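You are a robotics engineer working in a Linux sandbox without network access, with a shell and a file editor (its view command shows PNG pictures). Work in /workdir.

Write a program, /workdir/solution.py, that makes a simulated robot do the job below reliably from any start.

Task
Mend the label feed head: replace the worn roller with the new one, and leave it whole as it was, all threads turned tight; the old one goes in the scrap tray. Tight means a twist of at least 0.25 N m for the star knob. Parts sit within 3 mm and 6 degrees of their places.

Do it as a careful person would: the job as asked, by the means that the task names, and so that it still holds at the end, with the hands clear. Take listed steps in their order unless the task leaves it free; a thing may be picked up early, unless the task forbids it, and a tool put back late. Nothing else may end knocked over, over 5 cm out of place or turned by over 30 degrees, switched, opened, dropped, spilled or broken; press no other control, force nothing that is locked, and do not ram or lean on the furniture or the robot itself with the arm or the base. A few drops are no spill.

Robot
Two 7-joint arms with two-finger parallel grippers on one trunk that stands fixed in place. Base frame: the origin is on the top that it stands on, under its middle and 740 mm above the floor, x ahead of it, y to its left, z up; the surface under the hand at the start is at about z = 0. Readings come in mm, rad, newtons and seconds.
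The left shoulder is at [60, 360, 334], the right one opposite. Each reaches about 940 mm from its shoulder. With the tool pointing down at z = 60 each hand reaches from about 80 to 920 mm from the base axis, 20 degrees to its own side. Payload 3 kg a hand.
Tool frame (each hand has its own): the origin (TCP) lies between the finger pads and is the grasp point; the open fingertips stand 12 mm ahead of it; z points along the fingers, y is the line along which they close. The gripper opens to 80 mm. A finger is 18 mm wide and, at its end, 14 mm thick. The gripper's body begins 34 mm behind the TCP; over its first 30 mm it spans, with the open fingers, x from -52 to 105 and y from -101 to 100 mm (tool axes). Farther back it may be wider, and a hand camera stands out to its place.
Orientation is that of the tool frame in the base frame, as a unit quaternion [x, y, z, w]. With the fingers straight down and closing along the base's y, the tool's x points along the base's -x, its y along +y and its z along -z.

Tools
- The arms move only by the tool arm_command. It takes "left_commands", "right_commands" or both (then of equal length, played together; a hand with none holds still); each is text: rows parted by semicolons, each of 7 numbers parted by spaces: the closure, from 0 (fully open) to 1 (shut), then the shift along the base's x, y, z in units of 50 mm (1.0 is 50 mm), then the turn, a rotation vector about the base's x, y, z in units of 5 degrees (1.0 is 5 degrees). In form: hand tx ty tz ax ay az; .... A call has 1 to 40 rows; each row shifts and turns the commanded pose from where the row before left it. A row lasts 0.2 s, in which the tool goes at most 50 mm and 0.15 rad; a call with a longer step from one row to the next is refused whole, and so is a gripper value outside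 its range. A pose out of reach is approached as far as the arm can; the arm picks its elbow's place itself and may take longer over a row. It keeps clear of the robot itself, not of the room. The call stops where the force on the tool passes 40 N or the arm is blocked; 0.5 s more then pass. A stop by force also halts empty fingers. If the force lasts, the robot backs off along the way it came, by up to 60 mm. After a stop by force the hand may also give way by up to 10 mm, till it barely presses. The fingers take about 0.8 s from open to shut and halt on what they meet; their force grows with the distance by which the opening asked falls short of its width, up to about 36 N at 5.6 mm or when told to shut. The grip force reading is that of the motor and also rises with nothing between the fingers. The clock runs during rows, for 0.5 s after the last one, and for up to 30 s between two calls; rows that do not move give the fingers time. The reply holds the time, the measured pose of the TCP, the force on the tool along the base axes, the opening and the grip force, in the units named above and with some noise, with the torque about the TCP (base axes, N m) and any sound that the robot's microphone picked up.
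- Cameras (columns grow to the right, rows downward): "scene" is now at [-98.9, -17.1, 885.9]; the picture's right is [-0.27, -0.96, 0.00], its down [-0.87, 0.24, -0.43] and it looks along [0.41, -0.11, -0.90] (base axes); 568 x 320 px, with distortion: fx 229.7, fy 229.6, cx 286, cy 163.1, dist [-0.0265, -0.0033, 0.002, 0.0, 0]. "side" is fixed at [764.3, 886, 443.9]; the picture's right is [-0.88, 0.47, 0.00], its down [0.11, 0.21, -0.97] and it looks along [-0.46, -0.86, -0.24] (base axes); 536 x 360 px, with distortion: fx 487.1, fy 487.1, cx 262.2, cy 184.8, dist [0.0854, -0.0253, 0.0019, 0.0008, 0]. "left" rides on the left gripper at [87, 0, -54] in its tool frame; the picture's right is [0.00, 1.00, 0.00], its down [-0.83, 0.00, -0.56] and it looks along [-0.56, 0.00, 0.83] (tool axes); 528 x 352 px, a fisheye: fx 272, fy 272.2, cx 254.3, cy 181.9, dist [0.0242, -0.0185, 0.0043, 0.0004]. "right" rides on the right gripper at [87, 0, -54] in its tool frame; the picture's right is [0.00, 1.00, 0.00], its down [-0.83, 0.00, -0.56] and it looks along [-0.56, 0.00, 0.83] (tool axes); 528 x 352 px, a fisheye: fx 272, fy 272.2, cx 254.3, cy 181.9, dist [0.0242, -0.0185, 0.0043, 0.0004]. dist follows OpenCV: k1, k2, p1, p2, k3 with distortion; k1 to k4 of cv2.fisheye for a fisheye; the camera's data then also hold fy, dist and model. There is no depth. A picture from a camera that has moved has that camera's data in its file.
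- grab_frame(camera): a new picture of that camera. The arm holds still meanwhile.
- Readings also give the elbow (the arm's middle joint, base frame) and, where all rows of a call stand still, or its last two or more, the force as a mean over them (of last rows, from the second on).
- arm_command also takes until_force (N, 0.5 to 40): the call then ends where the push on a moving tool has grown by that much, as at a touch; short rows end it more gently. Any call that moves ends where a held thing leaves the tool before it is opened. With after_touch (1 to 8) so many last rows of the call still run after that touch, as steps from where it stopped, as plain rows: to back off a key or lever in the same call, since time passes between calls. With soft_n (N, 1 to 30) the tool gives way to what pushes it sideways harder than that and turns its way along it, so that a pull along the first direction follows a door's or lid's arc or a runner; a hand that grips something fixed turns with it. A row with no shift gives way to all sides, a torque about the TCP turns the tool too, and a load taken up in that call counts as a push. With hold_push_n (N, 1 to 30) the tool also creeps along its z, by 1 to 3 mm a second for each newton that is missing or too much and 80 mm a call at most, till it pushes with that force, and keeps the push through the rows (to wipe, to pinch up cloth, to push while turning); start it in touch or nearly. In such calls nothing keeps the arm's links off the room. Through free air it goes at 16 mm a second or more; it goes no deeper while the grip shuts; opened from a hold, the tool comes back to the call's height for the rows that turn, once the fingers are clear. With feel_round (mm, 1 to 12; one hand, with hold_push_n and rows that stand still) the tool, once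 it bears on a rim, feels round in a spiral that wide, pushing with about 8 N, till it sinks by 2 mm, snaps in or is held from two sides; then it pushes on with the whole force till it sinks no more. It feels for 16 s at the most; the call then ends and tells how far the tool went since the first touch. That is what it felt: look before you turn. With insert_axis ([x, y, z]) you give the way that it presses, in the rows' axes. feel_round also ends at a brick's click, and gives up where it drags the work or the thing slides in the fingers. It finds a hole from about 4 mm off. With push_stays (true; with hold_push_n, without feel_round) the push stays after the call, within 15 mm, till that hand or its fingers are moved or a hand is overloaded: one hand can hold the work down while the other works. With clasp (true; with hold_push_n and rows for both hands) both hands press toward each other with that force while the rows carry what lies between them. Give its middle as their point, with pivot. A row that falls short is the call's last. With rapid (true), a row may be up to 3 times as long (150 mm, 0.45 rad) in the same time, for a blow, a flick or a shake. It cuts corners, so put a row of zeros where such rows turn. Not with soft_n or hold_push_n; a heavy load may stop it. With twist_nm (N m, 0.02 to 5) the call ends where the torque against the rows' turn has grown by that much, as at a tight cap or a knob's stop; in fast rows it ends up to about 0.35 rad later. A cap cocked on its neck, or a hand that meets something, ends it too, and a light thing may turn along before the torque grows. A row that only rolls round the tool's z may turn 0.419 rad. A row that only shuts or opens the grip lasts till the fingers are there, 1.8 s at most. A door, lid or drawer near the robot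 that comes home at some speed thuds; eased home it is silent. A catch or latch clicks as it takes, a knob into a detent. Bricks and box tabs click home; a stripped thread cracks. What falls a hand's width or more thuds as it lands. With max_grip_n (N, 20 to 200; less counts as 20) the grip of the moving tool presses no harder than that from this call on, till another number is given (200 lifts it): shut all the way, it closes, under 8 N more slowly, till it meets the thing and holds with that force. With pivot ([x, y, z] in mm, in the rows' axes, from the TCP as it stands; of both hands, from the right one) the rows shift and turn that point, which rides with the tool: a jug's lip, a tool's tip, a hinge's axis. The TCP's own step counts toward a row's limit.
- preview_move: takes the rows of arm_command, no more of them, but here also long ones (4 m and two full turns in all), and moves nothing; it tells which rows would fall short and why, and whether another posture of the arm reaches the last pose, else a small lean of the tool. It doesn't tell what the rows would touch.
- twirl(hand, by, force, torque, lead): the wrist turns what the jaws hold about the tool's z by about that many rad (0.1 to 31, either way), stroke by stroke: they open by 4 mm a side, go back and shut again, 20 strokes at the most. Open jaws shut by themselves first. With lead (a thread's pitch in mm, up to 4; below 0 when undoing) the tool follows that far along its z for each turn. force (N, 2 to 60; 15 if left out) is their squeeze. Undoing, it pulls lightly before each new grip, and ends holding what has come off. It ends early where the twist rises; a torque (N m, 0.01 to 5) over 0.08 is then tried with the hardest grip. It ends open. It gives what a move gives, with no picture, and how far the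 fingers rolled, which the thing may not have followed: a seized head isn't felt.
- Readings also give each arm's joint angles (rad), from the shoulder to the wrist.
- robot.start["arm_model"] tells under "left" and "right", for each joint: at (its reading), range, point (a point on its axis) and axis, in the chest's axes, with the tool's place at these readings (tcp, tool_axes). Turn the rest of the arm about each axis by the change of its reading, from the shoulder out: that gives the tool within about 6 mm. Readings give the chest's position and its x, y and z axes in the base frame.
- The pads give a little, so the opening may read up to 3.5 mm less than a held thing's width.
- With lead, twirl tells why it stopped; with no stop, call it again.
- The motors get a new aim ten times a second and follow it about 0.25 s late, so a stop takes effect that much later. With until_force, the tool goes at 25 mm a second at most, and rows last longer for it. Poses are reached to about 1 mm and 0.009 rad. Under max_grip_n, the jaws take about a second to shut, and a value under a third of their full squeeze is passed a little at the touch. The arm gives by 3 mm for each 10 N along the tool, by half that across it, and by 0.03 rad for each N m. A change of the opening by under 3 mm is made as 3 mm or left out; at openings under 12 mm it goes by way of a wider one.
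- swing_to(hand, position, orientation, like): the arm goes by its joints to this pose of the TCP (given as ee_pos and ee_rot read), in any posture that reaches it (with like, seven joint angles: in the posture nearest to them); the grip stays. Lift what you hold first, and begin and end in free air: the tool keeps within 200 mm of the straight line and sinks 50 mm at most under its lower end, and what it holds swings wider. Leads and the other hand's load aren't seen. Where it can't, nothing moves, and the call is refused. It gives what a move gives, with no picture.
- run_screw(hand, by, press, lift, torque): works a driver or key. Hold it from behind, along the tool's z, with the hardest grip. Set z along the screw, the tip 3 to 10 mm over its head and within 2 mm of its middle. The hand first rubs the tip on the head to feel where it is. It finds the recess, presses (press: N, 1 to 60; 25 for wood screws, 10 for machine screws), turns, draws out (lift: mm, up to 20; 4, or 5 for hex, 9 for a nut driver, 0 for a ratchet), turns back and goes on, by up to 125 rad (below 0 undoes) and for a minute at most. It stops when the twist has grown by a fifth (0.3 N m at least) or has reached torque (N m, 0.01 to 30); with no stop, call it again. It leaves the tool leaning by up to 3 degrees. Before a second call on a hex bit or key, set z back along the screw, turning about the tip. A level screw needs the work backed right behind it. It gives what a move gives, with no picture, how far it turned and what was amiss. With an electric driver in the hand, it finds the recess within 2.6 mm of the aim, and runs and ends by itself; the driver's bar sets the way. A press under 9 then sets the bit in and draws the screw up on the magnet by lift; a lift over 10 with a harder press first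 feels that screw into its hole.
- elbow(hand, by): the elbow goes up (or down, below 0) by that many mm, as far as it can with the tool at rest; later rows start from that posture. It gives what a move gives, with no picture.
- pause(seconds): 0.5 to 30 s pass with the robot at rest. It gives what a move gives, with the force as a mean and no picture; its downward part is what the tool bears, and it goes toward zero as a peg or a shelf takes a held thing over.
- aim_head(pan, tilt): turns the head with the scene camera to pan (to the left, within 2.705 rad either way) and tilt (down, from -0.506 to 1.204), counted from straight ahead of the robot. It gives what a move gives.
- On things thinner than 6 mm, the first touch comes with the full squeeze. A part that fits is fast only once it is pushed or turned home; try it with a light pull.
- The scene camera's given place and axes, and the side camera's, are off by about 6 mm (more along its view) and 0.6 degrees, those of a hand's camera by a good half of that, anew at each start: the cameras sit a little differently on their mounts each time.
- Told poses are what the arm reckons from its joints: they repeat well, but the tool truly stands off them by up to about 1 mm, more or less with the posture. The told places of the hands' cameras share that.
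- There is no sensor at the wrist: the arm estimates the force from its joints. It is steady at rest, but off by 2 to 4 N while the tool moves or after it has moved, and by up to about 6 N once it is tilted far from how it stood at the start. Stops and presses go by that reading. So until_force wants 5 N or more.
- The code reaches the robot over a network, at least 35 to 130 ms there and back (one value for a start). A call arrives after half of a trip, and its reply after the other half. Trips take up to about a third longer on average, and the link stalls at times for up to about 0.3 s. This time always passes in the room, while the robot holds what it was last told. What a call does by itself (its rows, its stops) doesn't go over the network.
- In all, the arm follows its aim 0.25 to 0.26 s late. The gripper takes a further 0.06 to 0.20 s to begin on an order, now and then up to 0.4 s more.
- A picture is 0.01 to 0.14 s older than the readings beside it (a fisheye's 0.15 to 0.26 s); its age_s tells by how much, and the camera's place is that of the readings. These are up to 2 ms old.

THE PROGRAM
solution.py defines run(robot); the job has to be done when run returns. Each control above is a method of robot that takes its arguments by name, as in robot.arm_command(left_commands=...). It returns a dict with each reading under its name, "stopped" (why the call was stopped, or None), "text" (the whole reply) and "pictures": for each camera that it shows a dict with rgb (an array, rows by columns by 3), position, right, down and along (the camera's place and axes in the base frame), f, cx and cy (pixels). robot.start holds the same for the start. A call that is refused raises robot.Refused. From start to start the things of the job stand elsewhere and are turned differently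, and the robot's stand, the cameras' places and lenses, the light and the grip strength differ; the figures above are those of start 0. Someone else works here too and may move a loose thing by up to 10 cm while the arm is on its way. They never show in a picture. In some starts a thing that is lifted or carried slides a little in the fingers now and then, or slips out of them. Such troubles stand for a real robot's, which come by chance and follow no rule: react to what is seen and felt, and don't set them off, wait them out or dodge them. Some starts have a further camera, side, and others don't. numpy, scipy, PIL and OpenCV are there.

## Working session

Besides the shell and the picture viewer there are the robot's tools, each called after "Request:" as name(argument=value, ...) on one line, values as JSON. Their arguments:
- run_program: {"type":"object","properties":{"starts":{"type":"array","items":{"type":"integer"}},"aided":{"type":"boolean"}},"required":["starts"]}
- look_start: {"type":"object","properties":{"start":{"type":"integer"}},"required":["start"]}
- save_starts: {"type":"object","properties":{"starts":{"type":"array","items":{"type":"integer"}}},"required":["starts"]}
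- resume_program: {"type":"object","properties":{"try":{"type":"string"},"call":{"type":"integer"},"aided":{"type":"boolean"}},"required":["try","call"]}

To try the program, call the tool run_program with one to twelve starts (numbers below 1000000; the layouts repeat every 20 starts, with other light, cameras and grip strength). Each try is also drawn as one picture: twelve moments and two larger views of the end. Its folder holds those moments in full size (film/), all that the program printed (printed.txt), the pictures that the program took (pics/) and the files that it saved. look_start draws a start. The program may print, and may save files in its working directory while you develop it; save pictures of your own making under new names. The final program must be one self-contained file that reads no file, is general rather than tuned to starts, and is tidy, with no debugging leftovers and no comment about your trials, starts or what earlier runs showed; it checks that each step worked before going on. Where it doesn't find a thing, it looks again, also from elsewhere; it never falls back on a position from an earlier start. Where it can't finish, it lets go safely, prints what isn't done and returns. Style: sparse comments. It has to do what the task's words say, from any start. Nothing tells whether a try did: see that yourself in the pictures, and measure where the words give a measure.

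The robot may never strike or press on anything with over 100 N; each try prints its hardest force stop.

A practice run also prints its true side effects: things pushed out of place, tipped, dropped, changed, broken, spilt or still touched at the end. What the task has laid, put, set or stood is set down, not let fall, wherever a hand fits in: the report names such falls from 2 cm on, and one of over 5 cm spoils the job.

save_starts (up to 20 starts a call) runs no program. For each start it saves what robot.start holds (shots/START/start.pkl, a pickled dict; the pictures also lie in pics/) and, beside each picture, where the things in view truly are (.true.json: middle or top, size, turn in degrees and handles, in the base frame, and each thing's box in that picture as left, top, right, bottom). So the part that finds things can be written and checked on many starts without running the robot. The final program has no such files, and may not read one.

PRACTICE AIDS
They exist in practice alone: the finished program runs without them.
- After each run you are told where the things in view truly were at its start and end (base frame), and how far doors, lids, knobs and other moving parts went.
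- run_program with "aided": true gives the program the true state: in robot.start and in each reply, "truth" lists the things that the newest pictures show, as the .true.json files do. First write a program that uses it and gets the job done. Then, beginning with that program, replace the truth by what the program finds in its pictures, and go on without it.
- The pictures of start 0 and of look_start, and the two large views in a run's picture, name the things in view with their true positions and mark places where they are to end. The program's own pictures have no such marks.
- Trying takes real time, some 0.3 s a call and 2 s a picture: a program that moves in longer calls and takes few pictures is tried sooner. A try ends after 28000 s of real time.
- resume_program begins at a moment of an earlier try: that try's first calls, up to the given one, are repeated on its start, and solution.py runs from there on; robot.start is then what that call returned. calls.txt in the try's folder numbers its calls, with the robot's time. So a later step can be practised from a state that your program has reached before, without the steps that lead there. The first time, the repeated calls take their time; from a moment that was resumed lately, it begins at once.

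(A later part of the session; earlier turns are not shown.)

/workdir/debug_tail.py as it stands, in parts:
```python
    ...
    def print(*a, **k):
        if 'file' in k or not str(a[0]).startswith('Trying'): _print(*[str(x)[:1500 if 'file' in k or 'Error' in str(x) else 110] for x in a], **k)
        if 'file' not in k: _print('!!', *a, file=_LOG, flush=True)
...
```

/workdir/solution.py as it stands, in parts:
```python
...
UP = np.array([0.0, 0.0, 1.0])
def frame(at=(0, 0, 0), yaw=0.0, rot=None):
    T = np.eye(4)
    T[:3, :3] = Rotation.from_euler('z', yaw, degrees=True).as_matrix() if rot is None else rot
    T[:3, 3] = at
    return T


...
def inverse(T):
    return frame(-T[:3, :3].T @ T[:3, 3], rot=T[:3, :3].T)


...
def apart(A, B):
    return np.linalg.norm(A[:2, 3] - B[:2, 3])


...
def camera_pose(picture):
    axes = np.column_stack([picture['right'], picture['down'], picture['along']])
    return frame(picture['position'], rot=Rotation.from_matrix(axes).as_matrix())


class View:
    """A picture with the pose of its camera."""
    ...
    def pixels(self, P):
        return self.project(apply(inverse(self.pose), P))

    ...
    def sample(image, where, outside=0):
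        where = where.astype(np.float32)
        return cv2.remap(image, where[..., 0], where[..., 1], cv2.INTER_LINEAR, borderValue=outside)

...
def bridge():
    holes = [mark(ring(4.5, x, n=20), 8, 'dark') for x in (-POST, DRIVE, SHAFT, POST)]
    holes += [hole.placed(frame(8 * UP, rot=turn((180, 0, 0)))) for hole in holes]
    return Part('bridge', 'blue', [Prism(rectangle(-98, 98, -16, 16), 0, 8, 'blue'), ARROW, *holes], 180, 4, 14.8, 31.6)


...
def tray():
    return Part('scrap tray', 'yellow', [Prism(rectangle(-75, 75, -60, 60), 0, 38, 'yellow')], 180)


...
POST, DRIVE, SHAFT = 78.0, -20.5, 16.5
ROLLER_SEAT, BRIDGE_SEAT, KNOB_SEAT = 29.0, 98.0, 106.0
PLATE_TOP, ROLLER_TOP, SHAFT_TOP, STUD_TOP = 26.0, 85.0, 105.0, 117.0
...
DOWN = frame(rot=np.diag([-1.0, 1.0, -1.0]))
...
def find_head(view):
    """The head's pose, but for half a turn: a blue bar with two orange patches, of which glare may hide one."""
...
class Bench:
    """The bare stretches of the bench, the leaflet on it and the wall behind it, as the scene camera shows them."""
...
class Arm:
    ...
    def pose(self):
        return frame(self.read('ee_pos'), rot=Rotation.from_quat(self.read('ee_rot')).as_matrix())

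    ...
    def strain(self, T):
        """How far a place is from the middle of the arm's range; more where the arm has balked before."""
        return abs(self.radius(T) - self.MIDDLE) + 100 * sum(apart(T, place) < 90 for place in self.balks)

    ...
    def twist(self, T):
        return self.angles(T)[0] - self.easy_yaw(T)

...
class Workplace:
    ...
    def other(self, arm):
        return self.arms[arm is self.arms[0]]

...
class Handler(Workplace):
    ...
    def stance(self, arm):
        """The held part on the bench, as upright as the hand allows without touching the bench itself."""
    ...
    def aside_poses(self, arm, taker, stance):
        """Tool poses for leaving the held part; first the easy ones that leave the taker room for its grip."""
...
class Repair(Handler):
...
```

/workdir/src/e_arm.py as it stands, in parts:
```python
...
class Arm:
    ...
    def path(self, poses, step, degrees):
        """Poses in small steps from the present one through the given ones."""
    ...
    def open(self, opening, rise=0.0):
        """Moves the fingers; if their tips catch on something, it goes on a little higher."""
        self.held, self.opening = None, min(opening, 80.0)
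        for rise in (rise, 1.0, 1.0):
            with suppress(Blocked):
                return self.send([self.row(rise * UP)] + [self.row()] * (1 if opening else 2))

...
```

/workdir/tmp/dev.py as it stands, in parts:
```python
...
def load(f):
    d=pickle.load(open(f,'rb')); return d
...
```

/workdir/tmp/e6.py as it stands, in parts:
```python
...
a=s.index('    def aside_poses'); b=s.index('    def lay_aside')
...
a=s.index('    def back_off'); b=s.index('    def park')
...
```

Request:
run_program(starts=[300,321,343,364,386,407,429,451,473,495,516,538], aided=false)

```text
start 300: the program ran to its end; ended at 987 s after 626 calls; force stops 0; side effects: none; picture: runs/029_start300/film.png
truly, at the start (base frame, mm): drive roller middle [255.0, -80.0, 63.0], turned -90.0 degrees; new roller middle [256.0, 91.0, 28.0], turned 152.0 degrees; blue bridge middle [255.0, -100.0, 102.0], turned -90.0 degrees; star knob middle [255.0, -22.0, 117.0], turned -90.0 degrees; star knob middle [255.0, -178.0, 117.0], turned -90.0 degrees; worn roller middle [255.0, -117.0, 57.0], turned -90.0 degrees; scrap tray top [300.0, -370.0, 4.0], turned -90.0 degrees; leaflet middle [558.0, -56.0, 133.0], turned -99.0 degrees; scrap tray middle [300.0, -370.0, 19.0], turned -90.0 degrees; parts rest middle [370.0, 170.0, 8.0], turned -90.0 degrees
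truly, at the end (base frame, mm): drive roller middle [255.0, -80.0, 63.0], turned -90.0 degrees; new roller middle [255.0, -116.0, 57.0], turned 144.0 degrees; blue bridge middle [255.0, -100.0, 102.0], turned -90.0 degrees; star knob middle [255.0, -22.0, 117.0], turned 116.0 degrees; star knob middle [255.0, -178.0, 117.0], turned 117.0 degrees; worn roller middle [272.0, -328.0, 32.0], turned -100.0 degrees; scrap tray top [300.0, -370.0, 4.0], turned -90.0 degrees
Trying again: the collar slipped out of the fingers.
Trying again: the left arm was held up: out of reach.
Trying again: the left arm finds no clear way.
Trying again: the left arm finds no clear way.
Trying again: the left arm finds no clear way.
Trying again: the new roller slipped out of the fingers.
The feed head is mended.

start 321: the program ran to its end; ended at 850 s after 470 calls; force stops 0; side effects: none; picture: runs/029_start321/film.png
truly, at the start (base frame, mm): drive roller middle [255.0, -180.0, 63.0], turned -90.0 degrees; new roller middle [218.0, -14.0, 28.0], turned 167.0 degrees; blue bridge middle [255.0, -200.0, 102.0], turned -90.0 degrees; star knob middle [255.0, -122.0, 117.0], turned -90.0 degrees; star knob middle [255.0, -278.0, 117.0], turned -90.0 degrees; worn roller middle [255.0, -217.0, 57.0], turned -90.0 degrees; scrap tray top [300.0, -470.0, 4.0], turned -90.0 degrees; scrap tray middle [300.0, -470.0, 19.0], turned -90.0 degrees; leaflet middle [568.0, -270.0, 133.0], turned -101.0 degrees; narrow label roll middle [620.0, -770.0, 25.0], turned -90.0 degrees
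truly, at the end (base frame, mm): drive roller middle [255.0, -180.0, 63.0], turned -90.0 degrees; new roller middle [255.0, -217.0, 57.0], turned 157.0 degrees; blue bridge middle [255.0, -200.0, 102.0], turned -90.0 degrees; star knob middle [255.0, -122.0, 117.0], turned -7.0 degrees; star knob middle [255.0, -278.0, 117.0], turned -8.0 degrees; worn roller middle [319.0, -509.0, 32.0], turned 20.0 degrees; scrap tray top [300.0, -470.0, 4.0], turned -90.0 degrees
The feed head is mended.

start 343: the program ran to its end; ended at 831 s after 434 calls; force stops 0; side effects: none; picture: runs/029_start343/film.png
truly, at the start (base frame, mm): drive roller middle [255.0, -130.0, 63.0], turned -90.0 degrees; new roller middle [217.0, 48.0, 28.0], turned -165.0 degrees; brass collar middle [255.0, -167.0, 91.0], turned -90.0 degrees; blue bridge middle [255.0, -150.0, 102.0], turned -90.0 degrees; star knob middle [255.0, -72.0, 117.0], turned -90.0 degrees; star knob middle [255.0, -228.0, 117.0], turned -90.0 degrees; worn roller middle [255.0, -167.0, 57.0], turned -90.0 degrees; scrap tray top [300.0, -420.0, 4.0], turned -90.0 degrees; leaflet middle [582.0, -150.0, 133.0], turned -98.0 degrees; scrap tray middle [300.0, -420.0, 19.0], turned -90.0 degrees; parts rest middle [370.0, 120.0, 8.0], turned -90.0 degrees
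truly, at the end (base frame, mm): drive roller middle [255.0, -130.0, 63.0], turned -90.0 degrees; new roller middle [255.0, -167.0, 57.0], turned -78.0 degrees; blue bridge middle [255.0, -151.0, 102.0], turned -90.0 degrees; star knob middle [255.0, -72.0, 117.0], turned 174.0 degrees; star knob middle [255.0, -228.0, 117.0], turned 110.0 degrees; worn roller middle [322.0, -462.0, 32.0], turned -20.0 degrees; scrap tray top [300.0, -420.0, 4.0], turned -90.0 degrees
The feed head is mended.

start 364: the program ran to its end; ended at 786 s after 394 calls; force stops 0; side effects: none; picture: runs/029_start364/film.png
truly, at the start (base frame, mm): drive roller middle [255.0, 120.0, 63.0], turned -90.0 degrees; new roller middle [156.0, 190.0, 28.0], turned 155.0 degrees; blue bridge middle [255.0, 100.0, 102.0], turned -90.0 degrees; star knob middle [255.0, 178.0, 117.0], turned -90.0 degrees; star knob middle [255.0, 22.0, 117.0], turned -90.0 degrees; worn roller middle [255.0, 83.0, 57.0], turned -90.0 degrees; scrap tray top [300.0, -170.0, 4.0], turned -90.0 degrees; leaflet middle [574.0, 61.0, 133.0], turned -79.0 degrees; parts rest middle [370.0, 370.0, 8.0], turned -90.0 degrees
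truly, at the end (base frame, mm): drive roller middle [255.0, 120.0, 63.0], turned -90.0 degrees; new roller middle [255.0, 83.0, 57.0], turned 134.0 degrees; blue bridge middle [255.0, 99.0, 102.0], turned -90.0 degrees; star knob middle [255.0, 178.0, 117.0], turned 110.0 degrees; star knob middle [255.0, 22.0, 117.0], turned 116.0 degrees; worn roller middle [320.0, -173.0, 32.0], turned -140.0 degrees; scrap tray top [300.0, -170.0, 4.0], turned -90.0 degrees
The feed head is mended.

start 386: the program ran to its end; ended at 863 s after 445 calls; force stops 0; side effects: none; picture: runs/029_start386/film.png
truly, at the start (base frame, mm): drive roller middle [305.0, -180.0, 63.0], turned -90.0 degrees; new roller middle [315.0, 17.0, 28.0], turned -69.0 degrees; brass collar middle [305.0, -217.0, 91.0], turned -90.0 degrees; blue bridge middle [305.0, -200.0, 102.0], turned -90.0 degrees; star knob middle [305.0, -122.0, 117.0], turned -90.0 degrees; star knob middle [305.0, -278.0, 117.0], turned -90.0 degrees; worn roller middle [305.0, -217.0, 57.0], turned -90.0 degrees; scrap tray top [350.0, -470.0, 4.0], turned -90.0 degrees; leaflet middle [597.0, -274.0, 133.0], turned -76.0 degrees; parts rest middle [420.0, 70.0, 8.0], turned -90.0 degrees; scrap tray middle [350.0, -470.0, 19.0], turned -90.0 degrees
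truly, at the end (base frame, mm): drive roller middle [305.0, -180.0, 63.0], turned -90.0 degrees; new roller middle [305.0, -216.0, 57.0], turned -79.0 degrees; brass collar middle [305.0, -216.0, 91.0], turned -93.0 degrees; blue bridge middle [305.0, -200.0, 102.0], turned -90.0 degrees; star knob middle [305.0, -122.0, 117.0], turned 176.0 degrees; star knob middle [305.0, -278.0, 117.0], turned 117.0 degrees; worn roller middle [347.0, -491.0, 32.0], turned -121.0 degrees; scrap tray top [350.0, -470.0, 4.0], turned -90.0 degrees
The feed head is mended.

start 407: the program ran to its end; ended at 809 s after 458 calls; force stops 0; side effects: none; picture: runs/029_start407/film.png
truly, at the start (base frame, mm): drive roller middle [305.0, 70.0, 63.0], turned -90.0 degrees; new roller middle [213.0, 274.0, 28.0], turned 16.0 degrees; blue bridge middle [305.0, 50.0, 102.0], turned -90.0 degrees; star knob middle [305.0, 128.0, 117.0], turned -90.0 degrees; star knob middle [305.0, -28.0, 117.0], turned -90.0 degrees; worn roller middle [305.0, 33.0, 57.0], turned -90.0 degrees; scrap tray top [350.0, -220.0, 4.0], turned -90.0 degrees; leaflet middle [552.0, -77.0, 133.0], turned -92.0 degrees; parts rest middle [420.0, 320.0, 8.0], turned -90.0 degrees; scrap tray middle [350.0, -220.0, 19.0], turned -90.0 degrees
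truly, at the end (base frame, mm): drive roller middle [305.0, 70.0, 63.0], turned -90.0 degrees; new roller middle [305.0, 33.0, 57.0], turned 6.0 degrees; blue bridge middle [305.0, 50.0, 102.0], turned -90.0 degrees; star knob middle [305.0, 128.0, 117.0], turned 114.0 degrees; star knob middle [305.0, -28.0, 117.0], turned 176.0 degrees; worn roller middle [350.0, -241.0, 32.0], turned 169.0 degrees; scrap tray top [350.0, -220.0, 4.0], turned -90.0 degrees
The feed head is mended.

start 429: the program ran to its end; ended at 775 s after 398 calls; force stops 0; side effects: none; picture: runs/029_start429/film.png
truly, at the start (base frame, mm): drive roller middle [255.0, 120.0, 63.0], turned -90.0 degrees; new roller middle [405.0, 200.0, 28.0], turned 91.0 degrees; brass collar middle [255.0, 83.0, 91.0], turned -90.0 degrees; blue bridge middle [255.0, 100.0, 102.0], turned -90.0 degrees; star knob middle [255.0, 178.0, 117.0], turned -90.0 degrees; star knob middle [255.0, 22.0, 117.0], turned -90.0 degrees; worn roller middle [255.0, 83.0, 57.0], turned -90.0 degrees; scrap tray top [300.0, -170.0, 4.0], turned -90.0 degrees; leaflet middle [561.0, 98.0, 133.0], turned -93.0 degrees; scrap tray middle [300.0, -170.0, 19.0], turned -90.0 degrees; parts rest middle [370.0, 370.0, 8.0], turned -90.0 degrees
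truly, at the end (base frame, mm): drive roller middle [255.0, 120.0, 63.0], turned -90.0 degrees; new roller middle [255.0, 84.0, 57.0], turned -149.0 degrees; brass collar middle [255.0, 84.0, 91.0], turned -103.0 degrees; blue bridge middle [255.0, 100.0, 102.0], turned -90.0 degrees; star knob middle [255.0, 178.0, 117.0], turned 113.0 degrees; star knob middle [255.0, 22.0, 117.0], turned 111.0 degrees; worn roller middle [324.0, -167.0, 32.0], turned -140.0 degrees; scrap tray top [300.0, -170.0, 4.0], turned -90.0 degrees
The feed head is mended.

start 451: the program ran to its end; ended at 1024 s after 533 calls; force stops 0; side effects: none; picture: runs/029_start451/film.png
truly, at the start (base frame, mm): drive roller middle [255.0, -180.0, 63.0], turned -90.0 degrees; new roller middle [104.0, -73.0, 28.0], turned 104.0 degrees; brass collar middle [255.0, -217.0, 91.0], turned -90.0 degrees; blue bridge middle [255.0, -200.0, 102.0], turned -90.0 degrees; star knob middle [255.0, -122.0, 117.0], turned -90.0 degrees; star knob middle [255.0, -278.0, 117.0], turned -90.0 degrees; worn roller middle [255.0, -217.0, 57.0], turned -90.0 degrees; scrap tray top [300.0, -470.0, 4.0], turned -90.0 degrees; leaflet middle [565.0, -212.0, 133.0], turned -97.0 degrees; scrap tray middle [300.0, -470.0, 19.0], turned -90.0 degrees; parts rest middle [370.0, 70.0, 8.0], turned -90.0 degrees
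truly, at the end (base frame, mm): drive roller middle [255.0, -180.0, 63.0], turned -90.0 degrees; new roller middle [255.0, -217.0, 57.0], turned -176.0 degrees; brass collar middle [255.0, -216.0, 91.0], turned -99.0 degrees; blue bridge middle [255.0, -200.0, 102.0], turned -90.0 degrees; star knob middle [255.0, -122.0, 117.0], turned -4.0 degrees; star knob middle [255.0, -278.0, 117.0], turned 50.0 degrees; worn roller middle [318.0, -511.0, 32.0], turned -1.0 degrees; scrap tray top [300.0, -470.0, 4.0], turned -90.0 degrees
Trying again: the bridge slipped out of the fingers.
Trying again: the bridge slipped out of the fingers.
Trying again: the second star knob is not tight yet.
The feed head is mended.

start 473: the program ran to its end; ended at 804 s after 413 calls; force stops 0; side effects: none; picture: runs/029_start473/film.png
truly, at the start (base frame, mm): drive roller middle [255.0, 120.0, 63.0], turned -90.0 degrees; new roller middle [150.0, 161.0, 28.0], turned -85.0 degrees; brass collar middle [255.0, 83.0, 91.0], turned -90.0 degrees; blue bridge middle [255.0, 100.0, 102.0], turned -90.0 degrees; star knob middle [255.0, 178.0, 117.0], turned -90.0 degrees; star knob middle [255.0, 22.0, 117.0], turned -90.0 degrees; worn roller middle [255.0, 83.0, 57.0], turned -90.0 degrees; scrap tray top [300.0, -170.0, 4.0], turned -90.0 degrees; leaflet middle [521.0, -31.0, 133.0], turned -100.0 degrees; parts rest middle [370.0, 370.0, 8.0], turned -90.0 degrees; scrap tray middle [300.0, -170.0, 19.0], turned -90.0 degrees
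truly, at the end (base frame, mm): drive roller middle [255.0, 120.0, 63.0], turned -90.0 degrees; new roller middle [255.0, 83.0, 57.0], turned -165.0 degrees; brass collar middle [255.0, 84.0, 91.0], turned -130.0 degrees; blue bridge middle [255.0, 100.0, 102.0], turned -90.0 degrees; star knob middle [255.0, 178.0, 117.0], turned 116.0 degrees; star knob middle [255.0, 22.0, 117.0], turned 114.0 degrees; worn roller middle [299.0, -169.0, 32.0], turned 170.0 degrees; scrap tray top [300.0, -170.0, 4.0], turned -90.0 degrees
The feed head is mended.

start 495: the program ran to its end; ended at 836 s after 440 calls; force stops 0; side effects: none; picture: runs/029_start495/film.png
truly, at the start (base frame, mm): drive roller middle [305.0, -230.0, 63.0], turned -90.0 degrees; new roller middle [238.0, 76.0, 28.0], turned 16.0 degrees; blue bridge middle [305.0, -250.0, 102.0], turned -90.0 degrees; star knob middle [305.0, -172.0, 117.0], turned -90.0 degrees; star knob middle [305.0, -328.0, 117.0], turned -90.0 degrees; worn roller middle [305.0, -267.0, 57.0], turned -90.0 degrees; scrap tray top [350.0, -520.0, 4.0], turned -90.0 degrees; scrap tray middle [350.0, -520.0, 19.0], turned -90.0 degrees; leaflet middle [670.0, -201.0, 133.0], turned -91.0 degrees; parts rest middle [420.0, 20.0, 8.0], turned -90.0 degrees
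truly, at the end (base frame, mm): drive roller middle [305.0, -230.0, 63.0], turned -90.0 degrees; new roller middle [305.0, -266.0, 57.0], turned 5.0 degrees; blue bridge middle [305.0, -250.0, 102.0], turned -90.0 degrees; star knob middle [305.0, -172.0, 117.0], turned 114.0 degrees; star knob middle [305.0, -328.0, 117.0], turned 113.0 degrees; worn roller middle [343.0, -500.0, 32.0], turned -80.0 degrees; scrap tray top [350.0, -520.0, 4.0], turned -90.0 degrees
The feed head is mended.

start 516: the program ran to its end; ended at 1087 s after 565 calls; force stops 0; side effects: none; picture: runs/029_start516/film.png
truly, at the start (base frame, mm): drive roller middle [305.0, -130.0, 63.0], turned -90.0 degrees; new roller middle [173.0, 24.0, 28.0], turned -84.0 degrees; blue bridge middle [305.0, -150.0, 102.0], turned -90.0 degrees; star knob middle [305.0, -72.0, 117.0], turned -90.0 degrees; star knob middle [305.0, -228.0, 117.0], turned -90.0 degrees; worn roller middle [305.0, -167.0, 57.0], turned -90.0 degrees; scrap tray top [350.0, -420.0, 4.0], turned -90.0 degrees; leaflet middle [620.0, -81.0, 133.0], turned -80.0 degrees; scrap tray middle [350.0, -420.0, 19.0], turned -90.0 degrees; parts rest middle [420.0, 120.0, 8.0], turned -90.0 degrees
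truly, at the end (base frame, mm): drive roller middle [305.0, -130.0, 63.0], turned -90.0 degrees; new roller middle [305.0, -166.0, 57.0], turned -13.0 degrees; brass collar middle [305.0, -166.0, 91.0], turned -88.0 degrees; blue bridge middle [305.0, -150.0, 102.0], turned -90.0 degrees; star knob middle [305.0, -72.0, 117.0], turned 122.0 degrees; star knob middle [305.0, -228.0, 117.0], turned 173.0 degrees; worn roller middle [346.0, -441.0, 32.0], turned 20.0 degrees; scrap tray top [350.0, -420.0, 4.0], turned -90.0 degrees
Trying again: the bridge slipped out of the fingers.
The feed head is mended.

start 538: the program ran to its end; ended at 1350 s after 719 calls; force stops 0; side effects: none; picture: runs/029_start538/film.png
truly, at the start (base frame, mm): drive roller middle [255.0, 120.0, 63.0], turned -90.0 degrees; new roller middle [56.0, 233.0, 28.0], turned -44.0 degrees; brass collar middle [255.0, 83.0, 91.0], turned -90.0 degrees; blue bridge middle [255.0, 100.0, 102.0], turned -90.0 degrees; star knob middle [255.0, 178.0, 117.0], turned -90.0 degrees; star knob middle [255.0, 22.0, 117.0], turned -90.0 degrees; worn roller middle [255.0, 83.0, 57.0], turned -90.0 degrees; scrap tray top [300.0, -170.0, 4.0], turned -90.0 degrees; leaflet middle [593.0, 89.0, 133.0], turned -89.0 degrees
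truly, at the end (base frame, mm): drive roller middle [255.0, 120.0, 63.0], turned -90.0 degrees; new roller middle [255.0, 84.0, 57.0], turned -42.0 degrees; brass collar middle [744.0, -406.0, 11.0], turned 37.0 degrees; blue bridge middle [460.0, -300.0, 4.0], turned -120.0 degrees; star knob middle [399.0, 221.0, 12.0], turned 45.0 degrees; star knob middle [400.0, 140.0, 12.0], turned 30.0 degrees; worn roller middle [321.0, -169.0, 32.0], turned -140.0 degrees; scrap tray top [300.0, -170.0, 4.0], turned -90.0 degrees
Trying again: the right arm was held up: out of reach.
Trying again: the collar slipped out of the fingers.
Trying again: the collar is not in sight.
Trying again: the collar is not in sight.
Trying again: the collar is not in sight.
Trying again: the collar is not in sight.
Trying again: the collar is not in sight.
Trying again: the collar is not in sight.
Trying again: the collar is not in sight.
Trying again: the collar is not in sight.
Stopped, as it went wrong too often. Not done: put on the collar; put on the bridge; tighten the first star knob; tighten the second star knob; check the head.
```

View /workdir/runs/029_start538/film.png

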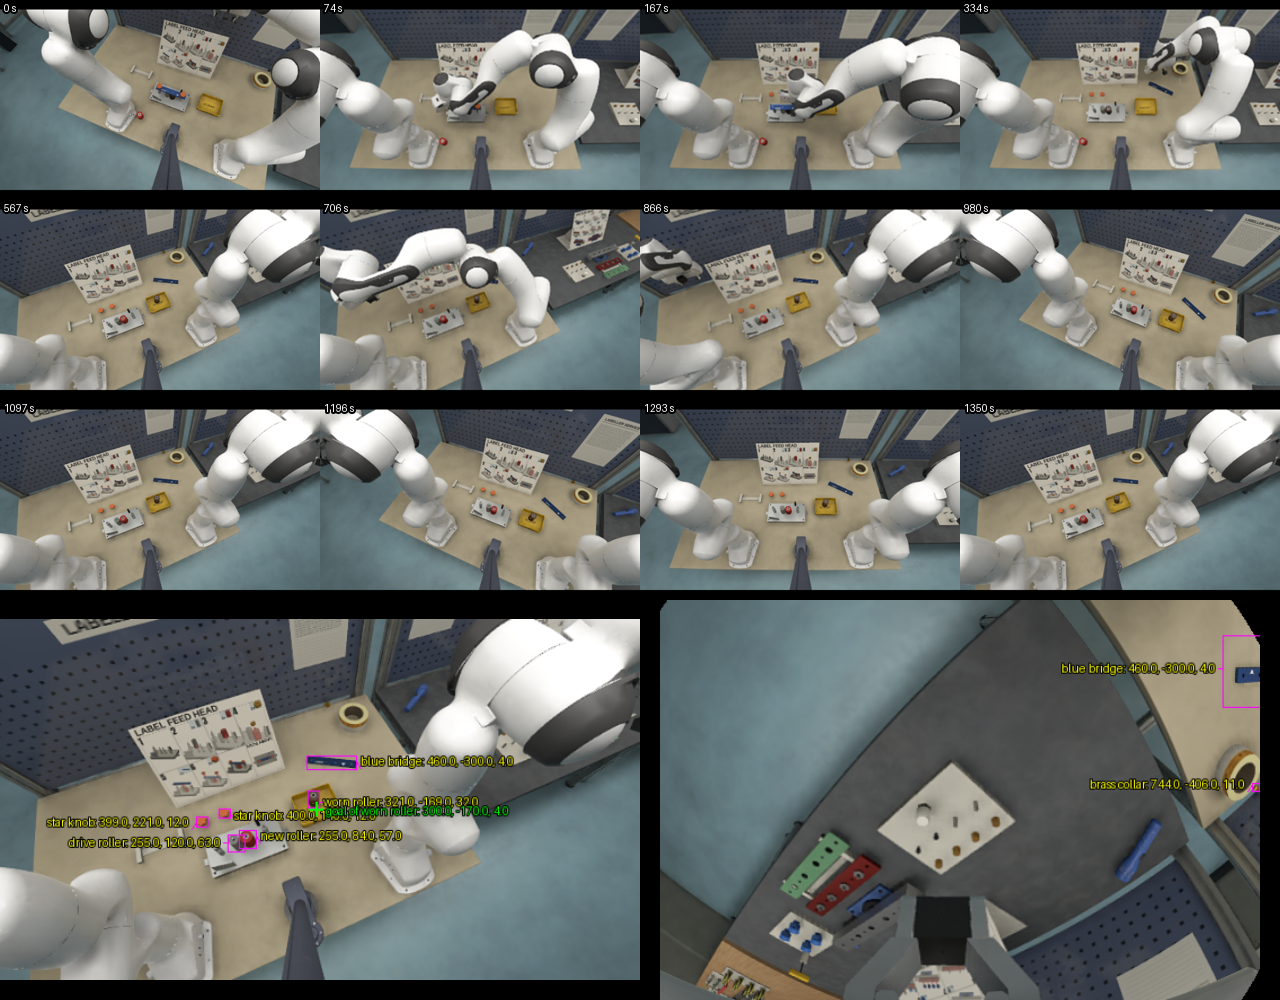

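```bash
cd /workdir && cp solution.py tmp/solution_029.py && rm -rf tmp/src_029 && cp -r src tmp/src_029; ls runs/029_start538 runs/029_start538/film; ls runs/029_start538/pics | wc -l; sed -n 1,3p runs/029_start538/calls.txt | cut -c1-300; grep -n "twirl" runs/029_start451/calls.txt | cut -c1-400; cat debug_tail.py
```

```text
runs/029_start538:
calls.txt
film
film.png
pics
printed.txt
solution.py

runs/029_start538/film:
00_0s.png
01_74s.png
02_167s.png
03_334s.png
04_567s.png
05_706s.png
06_866s.png
07_980s.png
08_1097s.png
09_1196s.png
10_1293s.png
11_1350s.png
300
1 0.1 s preview_move
2 2.7 s arm_command
3 5.0 s swing_to
438:438 826.8 s twirl
505:505 967.2 s twirl
523:523 1004.6 s twirl


# ---- debug hooks (dev build only)
import pickle as _pk, time as _tm, traceback as _tb
np.set_printoptions(precision=1, suppress=True, linewidth=200)
_LOG = open('log.txt', 'w'); _N = [0]; _CALLS = [0]; _STATE = {}
def _log(*a):
    print(*a, file=_LOG, flush=True)
def _fmt(T):
    return 'None' if T is None else f'{T[:3,3]} y{heading(T[:3,0]):.1f} l{lean(T):.1f}'
def _t():
    return _STATE['job'].link.reading.get('time_s')
_call = Link.call
def call(self, control, **kw):
    r = _call(self, control, **kw)
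    ex = [l for l in r['text'].split('\n') if 'stops so far' not in l and not l.startswith(('left_', 'right_', 'chest', 'head pan', 'time_s')) and 'joints allow' not in l and 'stops so far' not in l and l.strip()]
    h = kw.get('hand') or ('right' if 'right_commands' in kw else 'left')
    n = len(kw.get(h + '_commands', '').split(';'))
    _log(f"      t={r['time_s']} {control[:5]} {h[0]} n={n} {({k: v for k, v in kw.items() if 'commands' not in k and k not in ('hand', 'like', 'position', 'orientation')}) or ''} p={r[h+'_ee_pos']} w={r[h+'_gripper_width']} F={r[h+'_wrist_force']} Mz={r[h+'_moment'][2]}", [e.replace('the force on the tool ','').replace('(left hand)','').replace('(right hand)','').split(';')[0][:90] for e in ex] or '')
    return r
Link.call = call
_pic = Link.picture
def picture(self, camera):
    r = self.robot.grab_frame(camera=camera); p = r['pictures'][camera]; _N[0] += 1
    arm = {a.hand: a for a in _STATE['job'].arms}.get(camera)
    _STATE['truth'] = r.get('truth') or []
    _pk.dump(dict(pic=p, hand=camera, truth=r.get('truth'), read={k: v for k, v in self.reading.items() if k != 'pictures'},
                  mount=arm and arm.mount, held=arm and arm.held and arm.held.name, hold=arm and arm.hold,
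                  poses={q.name: q.pose for q in _STATE['job'].parts}, head=_STATE['job'].head), open(f'v{_N[0]:03d}.pkl', 'wb'))
    return p
Link.picture = picture
def _true(part):
    key = {'first': 'star knob', 'second': 'star knob'}.get(part.name.split()[0], part.name)
    ts = [t for t in _STATE.get('truth', []) if key in t['name'] and 'centre' in t]
    if part.pose is None or not ts: return ''
    c = apply(part.pose, part.middle); t = min(ts, key=lambda t: np.linalg.norm(c - t['centre']))
    return f"| true {t['centre']} y{t['yaw']} l{t['tilt']} err {c - t['centre']}"
def _wrap(cls, name, after=None):
    f = getattr(cls, name)
    def g(self, *a, **k):
        tag = ' '.join(str(getattr(x, 'name', getattr(x, 'hand', ''))) for x in a)
        if not after: _log(f'  > {name} {tag} t={_t()}')
        r = f(self, *a, **k)
        if after: _log(f'    {name} {tag} v{_N[0]:03d}', after(self, r, *a))
        return r
    setattr(cls, name, g)
for _n in ('survey', 'take_off', 'scrap', 'put_back', 'screw_on', 'inspect', 'pick', 'set_down', 'lay_aside', 'pull_off', 'put_on', 'search', 'withdraw', 'hand_over'):
    _wrap(Repair, _n)
_wrap(Arm, 'measure_hold', lambda s, r: f"{r} hold {_fmt(DOWN @ s.hold @ frame(s.held.grip * UP))} at {_fmt(s.held.pose)} {_true(s.held)}")
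_wrap(Repair, 'sight', lambda s, r, arm, part: f'{r} {_fmt(part.pose)} {_true(part)}')
_locate = locate
def locate(views, part, place, c):
    r = _locate(views, part, place, c); old = part.pose; part.pose = r if r is not None else frame(place); t = _true(part); part.pose = old
    _log(f'    locate {part.name} v{_N[0]:03d} near {place} -> {_fmt(r)} {t}'); return r
_wrap(Repair, 'stance', lambda s, r, *a: _fmt(r))
_calibrate = calibrate
def calibrate(*a):
    r = _calibrate(*a); _log(f'    calibrate q={r[0]:.2f} {_fmt(r[1])} mount {r[2][:3,3]}'); return r
_wrap(Repair, 'travel', lambda s, r, arm, *a: f'-> {r[0][:3,3]} yaw {arm.angles(r[0])} twist {arm.twist(r[0]):.0f}')
_preview = Arm.preview
def preview(self, *poses):
    t = _preview(self, *poses)
    if 'fall short' in t: _log('    preview fails', ' '.join(str(p[:3, 3].round()) for p in poses), self.angles(poses[-1]).round(), t[t.find('(row'):].replace('no clear posture reaches the last pose from here', 'NCP').replace('another posture of the arm reaches the last pose', 'OTHER')[:130])
    return t
Arm.preview = preview
_fit = fit
def fit(*a, **k):
    v, q = _fit(*a, **k); _STATE.setdefault('q', []).append(round(float(q), 2)); return v, q
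_l0 = _log
def _log(*a):
    q = _STATE.pop('q', None)
    _l0(*a, *(['q', q if len(q) < 8 else (q[0], max(q), len(q))] if q else []))
_init = Repair.__init__
def init(self, robot):
    _STATE['job'] = self; _init(self, robot)
Repair.__init__ = init
_run, _print = run, print
def run(robot):
    global print
    def print(*a, **k):
        if 'file' in k or not str(a[0]).startswith('Trying'): _print(*[str(x)[:1500 if 'file' in k or 'Error' in str(x) else 110] for x in a], **k)
        if 'file' not in k: _print('!!', *a, file=_LOG, flush=True)
    t0 = _tm.time()
    try: _run(robot)
    except Exception: print(_tb.format_exc()[-1500:])
    print('robot time', _t(), 'real', round(_tm.time() - t0), 'pictures', _N[0])
```

```bash
cd /workdir && python - <<'EOF'
import json,glob,os
fs=sorted(glob.glob('runs/029_start538/pics/*.json'))
print(json.load(open(fs[10])).keys())
for f in fs[:70]:
    d=json.load(open(f)); print(os.path.basename(f), [round(x) for x in d['position']], d.get('time_s',''))
EOF
awk '$2>470 && $2<570' runs/029_start538/calls.txt | tr '\n' ';'
```

```text
dict_keys(['position', 'right', 'down', 'along', 'f', 'cx', 'cy', 'fy', 'dist', 'model', 'age_s'])
000_left.json [494, 357, 466] 
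000_right.json [552, -39, 442] 
000_scene.json [-106, 22, 882] 
000_side.json [533, -1103, 584] 
014_scene.json [-94, 0, 888] 
022_right.json [353, 103, 249] 
025_right.json [305, 230, 249] 
029_right.json [297, -30, 249] 
032_right.json [170, 108, 249] 
037_right.json [170, 186, 211] 
097_right.json [329, 224, 203] 
102_right.json [316, 243, 104] 
107_right.json [315, 243, 106] 
112_right.json [170, 40, 211] 
161_right.json [329, 65, 206] 
166_right.json [323, 183, 104] 
171_right.json [324, 184, 105] 
180_right.json [254, 14, 200] 
184_right.json [418, -375, 99] 
189_right.json [416, -374, 92] 
200_right.json [284, 3, 187] 
204_right.json [528, -309, 98] 
210_right.json [529, -310, 94] 
219_right.json [310, 17, 223] 
222_right.json [305, -252, 183] 
223_right.json [305, -252, 183] 
230_right.json [305, -254, 142] 
245_right.json [90, 132, 88] 
270_right.json [74, 130, 88] 
277_right.json [74, 131, 79] 
278_right.json [74, 131, 79] 
281_right.json [423, -113, 83] 
286_right.json [423, -114, 89] 
291_right.json [440, -82, 139] 
299_right.json [441, -79, 130] 
302_right.json [298, 9, 223] 
316_right.json [551, -331, 94] 
321_right.json [550, -330, 92] 
328_right.json [500, -199, 314] 
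331_right.json [646, -291, 314] 
342_left.json [562, 328, 290] 
345_left.json [526, 465, 190] 
348_left.json [666, 453, 290] 
354_scene.json [-94, 0, 888] 
356_scene.json [-99, 26, 888] 
358_scene.json [-99, -26, 888] 
363_right.json [315, -291, 384] 
366_right.json [442, -410, 384] 
369_right.json [294, -4, 384] 
372_right.json [464, 6, 384] 
376_right.json [284, 290, 384] 
379_right.json [447, 350, 385] 
382_right.json [498, -197, 314] 
385_right.json [648, -289, 314] 
396_left.json [557, 328, 289] 
399_left.json [520, 464, 190] 
402_left.json [661, 452, 290] 
408_scene.json [-94, 0, 888] 
410_scene.json [-99, 26, 888] 
412_scene.json [-99, -26, 888] 
417_right.json [316, -291, 385] 
420_right.json [442, -410, 384] 
423_right.json [292, -4, 384] 
426_right.json [465, 6, 384] 
429_right.json [285, 289, 383] 
433_right.json [446, 351, 384] 
444_right.json [500, -198, 314] 
447_right.json [647, -292, 315] 
458_left.json [560, 328, 289] 
461_left.json [523, 465, 190] 
258 470.1 s grab_frame;259 470.9 s preview_move;260 475.3 s arm_command;261 475.4 s grab_frame;262 476.6 s arm_command;263 477.8 s arm_command;264 479.0 s arm_command;265 480.2 s arm_command;266 487.6 s arm_command;267 488.7 s pause;268 491.5 s arm_command;269 493.5 s arm_command;270 495.4 s arm_command;271 496.6 s arm_command;272 497.6 s preview_move;273 501.8 s arm_command;274 501.9 s grab_frame;275 503.2 s arm_command;276 505.2 s arm_command;277 506.8 s arm_command;278 508.4 s arm_command;279 508.5 s grab_frame;280 509.7 s preview_move;281 511.7 s arm_command;282 513.0 s pause;283 513.1 s preview_move;284 517.3 s arm_command;285 517.4 s grab_frame;286 517.6 s preview_move;287 523.8 s arm_command;288 523.9 s grab_frame;289 524.1 s preview_move;290 528.5 s arm_command;291 530.9 s swing_to;292 533.4 s swing_to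;293 535.2 s swing_to;294 537.8 s swing_to;295 539.8 s swing_to;296 540.0 s preview_move;297 545.0 s arm_command;298 545.0 s grab_frame;299 545.4 s preview_move;300 549.4 s arm_command;301 549.5 s grab_frame;302 549.9 s preview_move;303 554.0 s arm_command;304 554.1 s grab_frame;305 554.4 s preview_move;306 559.4 s arm_command;307 561.0 s swing_to;308 563.0 s swing_to;309 564.1 s aim_head;310 564.2 s grab_frame;311 565.6 s aim_head;312 565.7 s grab_frame;313 567.4 s aim_head;314 567.4 s grab_frame;
```

```bash
cd /workdir && python - <<'EOF'
from PIL import Image
n=['316_right','321_right','328_right','331_right','354_scene','363_right']
W=Image.new('RGB',(568*2,352*3))
for i,k in enumerate(n): W.paste(Image.open(f'runs/029_start538/pics/{k}.png'),(568*(i%2),352*(i//2)))
W.save('tmp/m538.png')
EOF
```

```text
(no output)
```

View /workdir/tmp/m538.png

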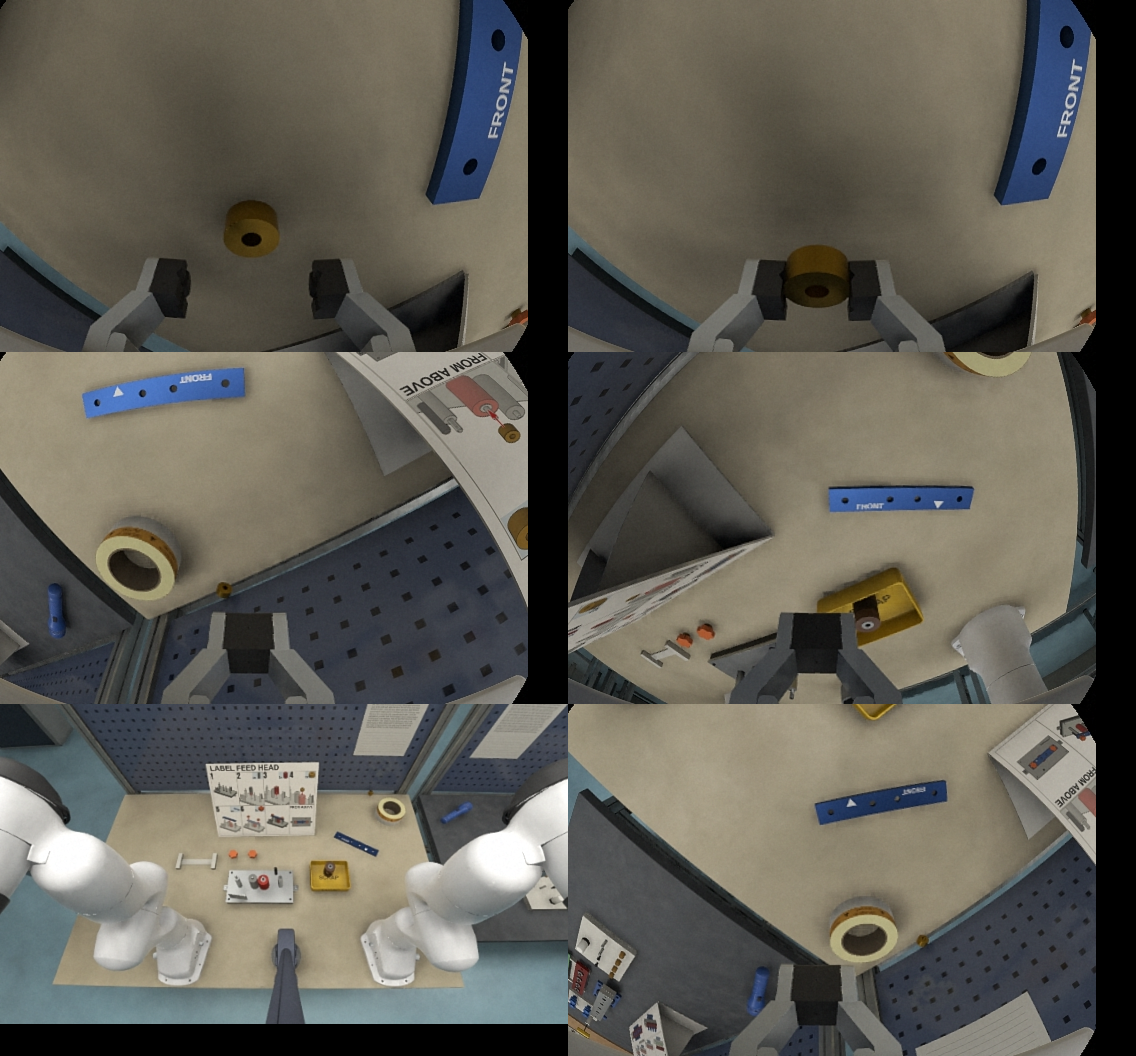

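```bash
cd /workdir && cat tmp/mock.py; cat > tmp/q1.py <<'EOF'
import sys,json,glob; sys.path.insert(0,'/workdir')
import numpy as np, cv2
from PIL import Image
from solution import *
heads={300:(255,-100),321:(255,-200),343:(255,-150),364:(255,100),386:(305,-200),407:(305,50),429:(255,100),451:(255,-200),473:(255,100),495:(305,-250),516:(305,-150),538:(255,100)}
tiles=[]
for s,h in heads.items():
    f=[f for f in sorted(glob.glob(f'runs/029_start{s}/pics/*_scene.json')) if '000_' not in f][0]
    p=json.load(open(f)); p['rgb']=np.array(Image.open(f[:-4]+'png').convert('RGB'))
    v=View(p,camera_pose(p)); rough=find_head(v); head=frame((*h,0),-90)
    v.pose=frame(head[:3,3]-rough[:3,3])@v.pose
    b=Bench(v,head)
    top=v.sample(v.rgb,v.pixels(b.cells)).astype(np.uint8)
    o=top.astype(float)
    o[b.room>25]=0.6*o[b.room>25]+0.4*np.array((255,0,0)); o[b.room>45]=0.6*top[b.room>45]+0.4*np.array((255,255,0)); o[b.room>75]=0.6*top[b.room>75]+0.4*np.array((0,255,0))
    idx=((b.standing[:,:2]-b.cells[0,0,:2])/5).astype(int); idx=idx[(idx[:,0]<o.shape[0])&(idx[:,1]<o.shape[1])]; o[idx[:,0],idx[:,1]]=(0,0,255)
    o=np.ascontiguousarray(o[::-1,::-1].astype(np.uint8)); o=cv2.resize(o,None,fx=1.3,fy=1.3); cv2.putText(o,str(s),(5,15),0,0.5,(255,255,255)); tiles.append(o)
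Image.fromarray(np.vstack([np.hstack(tiles[i:i+3]) for i in range(0,12,3)])).save('tmp/q1.png')
EOF
python tmp/q1.py
```

```text
exec(open('/workdir/tmp/dev.py').read())
np.set_printoptions(precision=1,suppress=True,linewidth=200)
class Mock:
    class Refused(Exception): pass
    def __init__(s,start): s.start=start
    def preview_move(s,**k): return {'text':'ok'}
def rebuild(run,n):
    st=int(run.split('start')[1])%20
    robot=Mock(load(f'/workdir/shots/{st}/start.pkl')); job=Repair(robot)
    d=load(f'/workdir/runs/{run}/v{n:03d}.pkl'); job.link.reading=d['read']; job.head=d['head']
    for p in job.parts: p.pose=d['poses'][p.name]
    for k in (1,2,3):
        s=load(f'/workdir/runs/{run}/v00{k}.pkl'); scene=View(s['pic'],camera_pose(s['pic'])); rough=find_head(scene)
        if rough is not None: break
        print('no head in',run,k)
    scene.pose=frame(job.head[:3,3]-rough[:3,3])@scene.pose; job.bench=Bench(scene,job.head); job.scene=scene
    job.arm=min(job.arms,key=lambda arm:abs(arm.radius(job.head)-530))
    for part,x,z,top in ((job.knobs[0],-POST,KNOB_SEAT,STUD_TOP),(job.knobs[1],POST,KNOB_SEAT,STUD_TOP),(job.bridge,0,BRIDGE_SEAT,STUD_TOP),(job.collar,SHAFT,ROLLER_TOP,SHAFT_TOP),(job.worn,SHAFT,ROLLER_SEAT,SHAFT_TOP),(job.new,SHAFT,ROLLER_SEAT,SHAFT_TOP)):
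        part.seat,part.pin_top=job.head@frame((x,0,z)),top
    job.bridge.facing=frame(yaw=0 if abs(job.arm.twist(job.head@DOWN))<90 else 180)
    return job,d
```

View /workdir/tmp/q1.png

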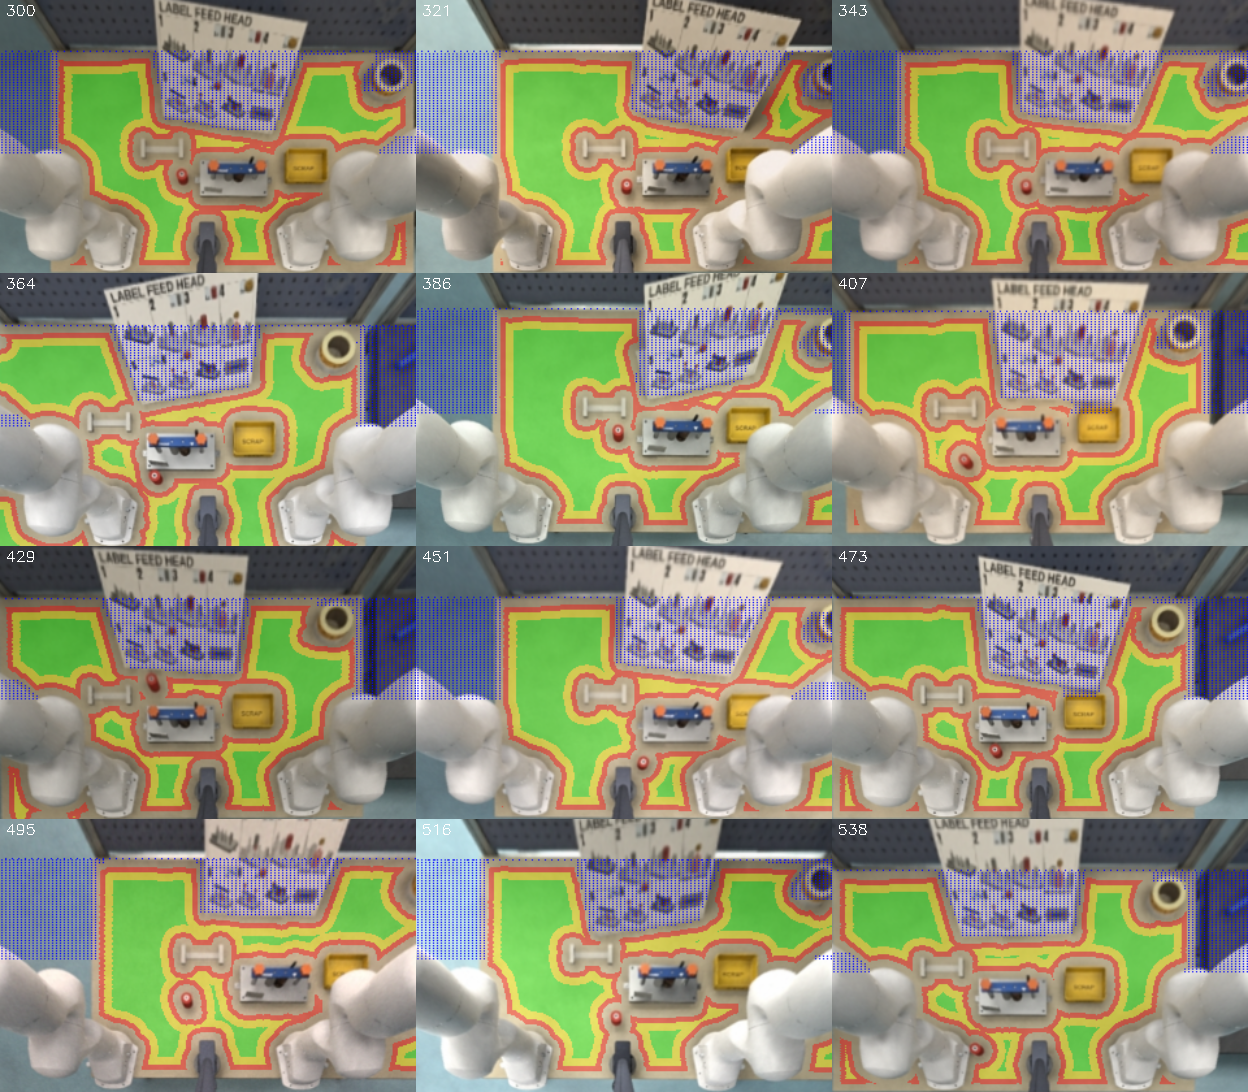

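```bash
cd /workdir && cat > tmp/q2.py <<'EOF'
import sys,json,glob,pickle; sys.path.insert(0,'/workdir')
import numpy as np, cv2
from PIL import Image
from solution import *
np.set_printoptions(precision=0,suppress=True,linewidth=200)
class Mock:
    class Refused(Exception): pass
    def __init__(s,start): s.start=start
    def preview_move(s,**k): return {'text':'ok'}
cfg={300:((255,-100),(256,91)),321:((255,-200),(218,-14)),343:((255,-150),(217,48)),364:((255,100),(156,190)),386:((305,-200),(315,17)),407:((305,50),(213,274)),429:((255,100),(405,200)),451:((255,-200),(104,-73)),473:((255,100),(150,161)),495:((305,-250),(238,76)),516:((305,-150),(173,24)),538:((255,100),(56,233))}
def setup(s):
    h,n=cfg[s]
    job=Repair(Mock(pickle.load(open(f'shots/{s%20}/start.pkl','rb'))))
    f=[f for f in sorted(glob.glob(f'runs/029_start{s}/pics/*_scene.json')) if '000_' not in f][0]
    p=json.load(open(f)); p['rgb']=np.array(Image.open(f[:-4]+'png').convert('RGB'))
    v=View(p,camera_pose(p)); rough=find_head(v); head=frame((*h,0),-90)
    v.pose=frame(head[:3,3]-rough[:3,3])@v.pose
    job.head=head; job.bench=Bench(v,head); job.arm=min(job.arms,key=lambda a:a.strain(head))
    job.link.reading=dict(job.link.reading)
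    o=job.other(job.arm); ja=list(job.link.reading[o.hand+'_joint angles']); ja[0]=-np.pi/2; job.link.reading[o.hand+'_joint angles']=ja
    job.new.pose=frame((*n,0)); job.tray.pose=frame((h[0]+45,h[1]-270,0),-90)
    for part,x,z in ((job.knobs[0],-POST,KNOB_SEAT),(job.knobs[1],POST,KNOB_SEAT),(job.bridge,0,BRIDGE_SEAT),(job.collar,SHAFT,ROLLER_TOP),(job.worn,SHAFT,ROLLER_SEAT)):
        part.pose=part.seat=head@frame((x,0,z))
    job.bridge.facing=frame(yaw=0 if abs(job.arm.twist(job.head@DOWN))<90 else 180)
    return job
if __name__=='__main__':
  for s in cfg:
    job=setup(s); arm=job.arm; out=[]
    for part in (*job.knobs,job.bridge,job.collar):
        arm.held=part; arm.hold=inverse(part.facing@frame(part.grip*UP)@DOWN)
        st=job.stance(arm); g=job.aside_poses(arm,arm,st); T=next(g); part.pose=T@arm.hold
        out.append(f'{part.pose[:2,3]} d{apart(part.pose,part.seat):.0f} tw{arm.twist(T):.0f}')
    print(s,*out,sep='   ')
EOF
python tmp/q2.py
```

```text
300   [400.  20.] d151 tw75   [ 380. -220.] d132 tw121   [460. 320.] d467 tw21   [440. 200.] d367 tw38
321   [ 400. -200.] d165 tw89   [ 420. -100.] d243 tw67   [500. 140.] d419 tw-18   [260.  80.] d297 tw-6
343   [ 400. -160.] d170 tw72   [400. -60.] d222 tw66   [500. 200.] d427 tw-55   [ 400. -260.] d173 tw121
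364   [400. -20.] d245 tw-75   [400. 100.] d165 tw-99   [ 480. -300.] d459 tw-23   [380. 200.] d171 tw-120
386   [220.  60.] d201 tw47   [300. 120.] d398 tw0   [560. 120.] d409 tw-19   [180. -60.] d200 tw59
407   [320. 260.] d133 tw-82   [160.  60.] d170 tw43   [ 400. -440.] d499 tw118   [180. -40.] d145 tw36
429   [400. -20.] d245 tw-90   [ 480. -220.] d330 tw-18   [ 480. -340.] d494 tw-18   [ 620. -220.] d475 tw31
451   [ 400. -160.] d150 tw87   [260.  20.] d298 tw-0   [480. 180.] d442 tw8   [400. -80.] d199 tw67
473   [400. 220.] d151 tw-135   [ 400. -340.] d390 tw27   [ 380. -440.] d554 tw119   [ 500. -360.] d507 tw15
495   [ 460. -160.] d155 tw-38   [240. -40.] d295 tw66   [400. 200.] d460 tw-80   [ 440. -240.] d138 tw-32
516   [ 460. -160.] d178 tw97   [300.  80.] d308 tw-11   [400. 300.] d460 tw-95   [440. -40.] d185 tw91
538   [400. 100.] d165 tw-114   [400. -20.] d151 tw-75   [ 460. -300.] d449 tw6   [420. 200.] d202 tw-87
```

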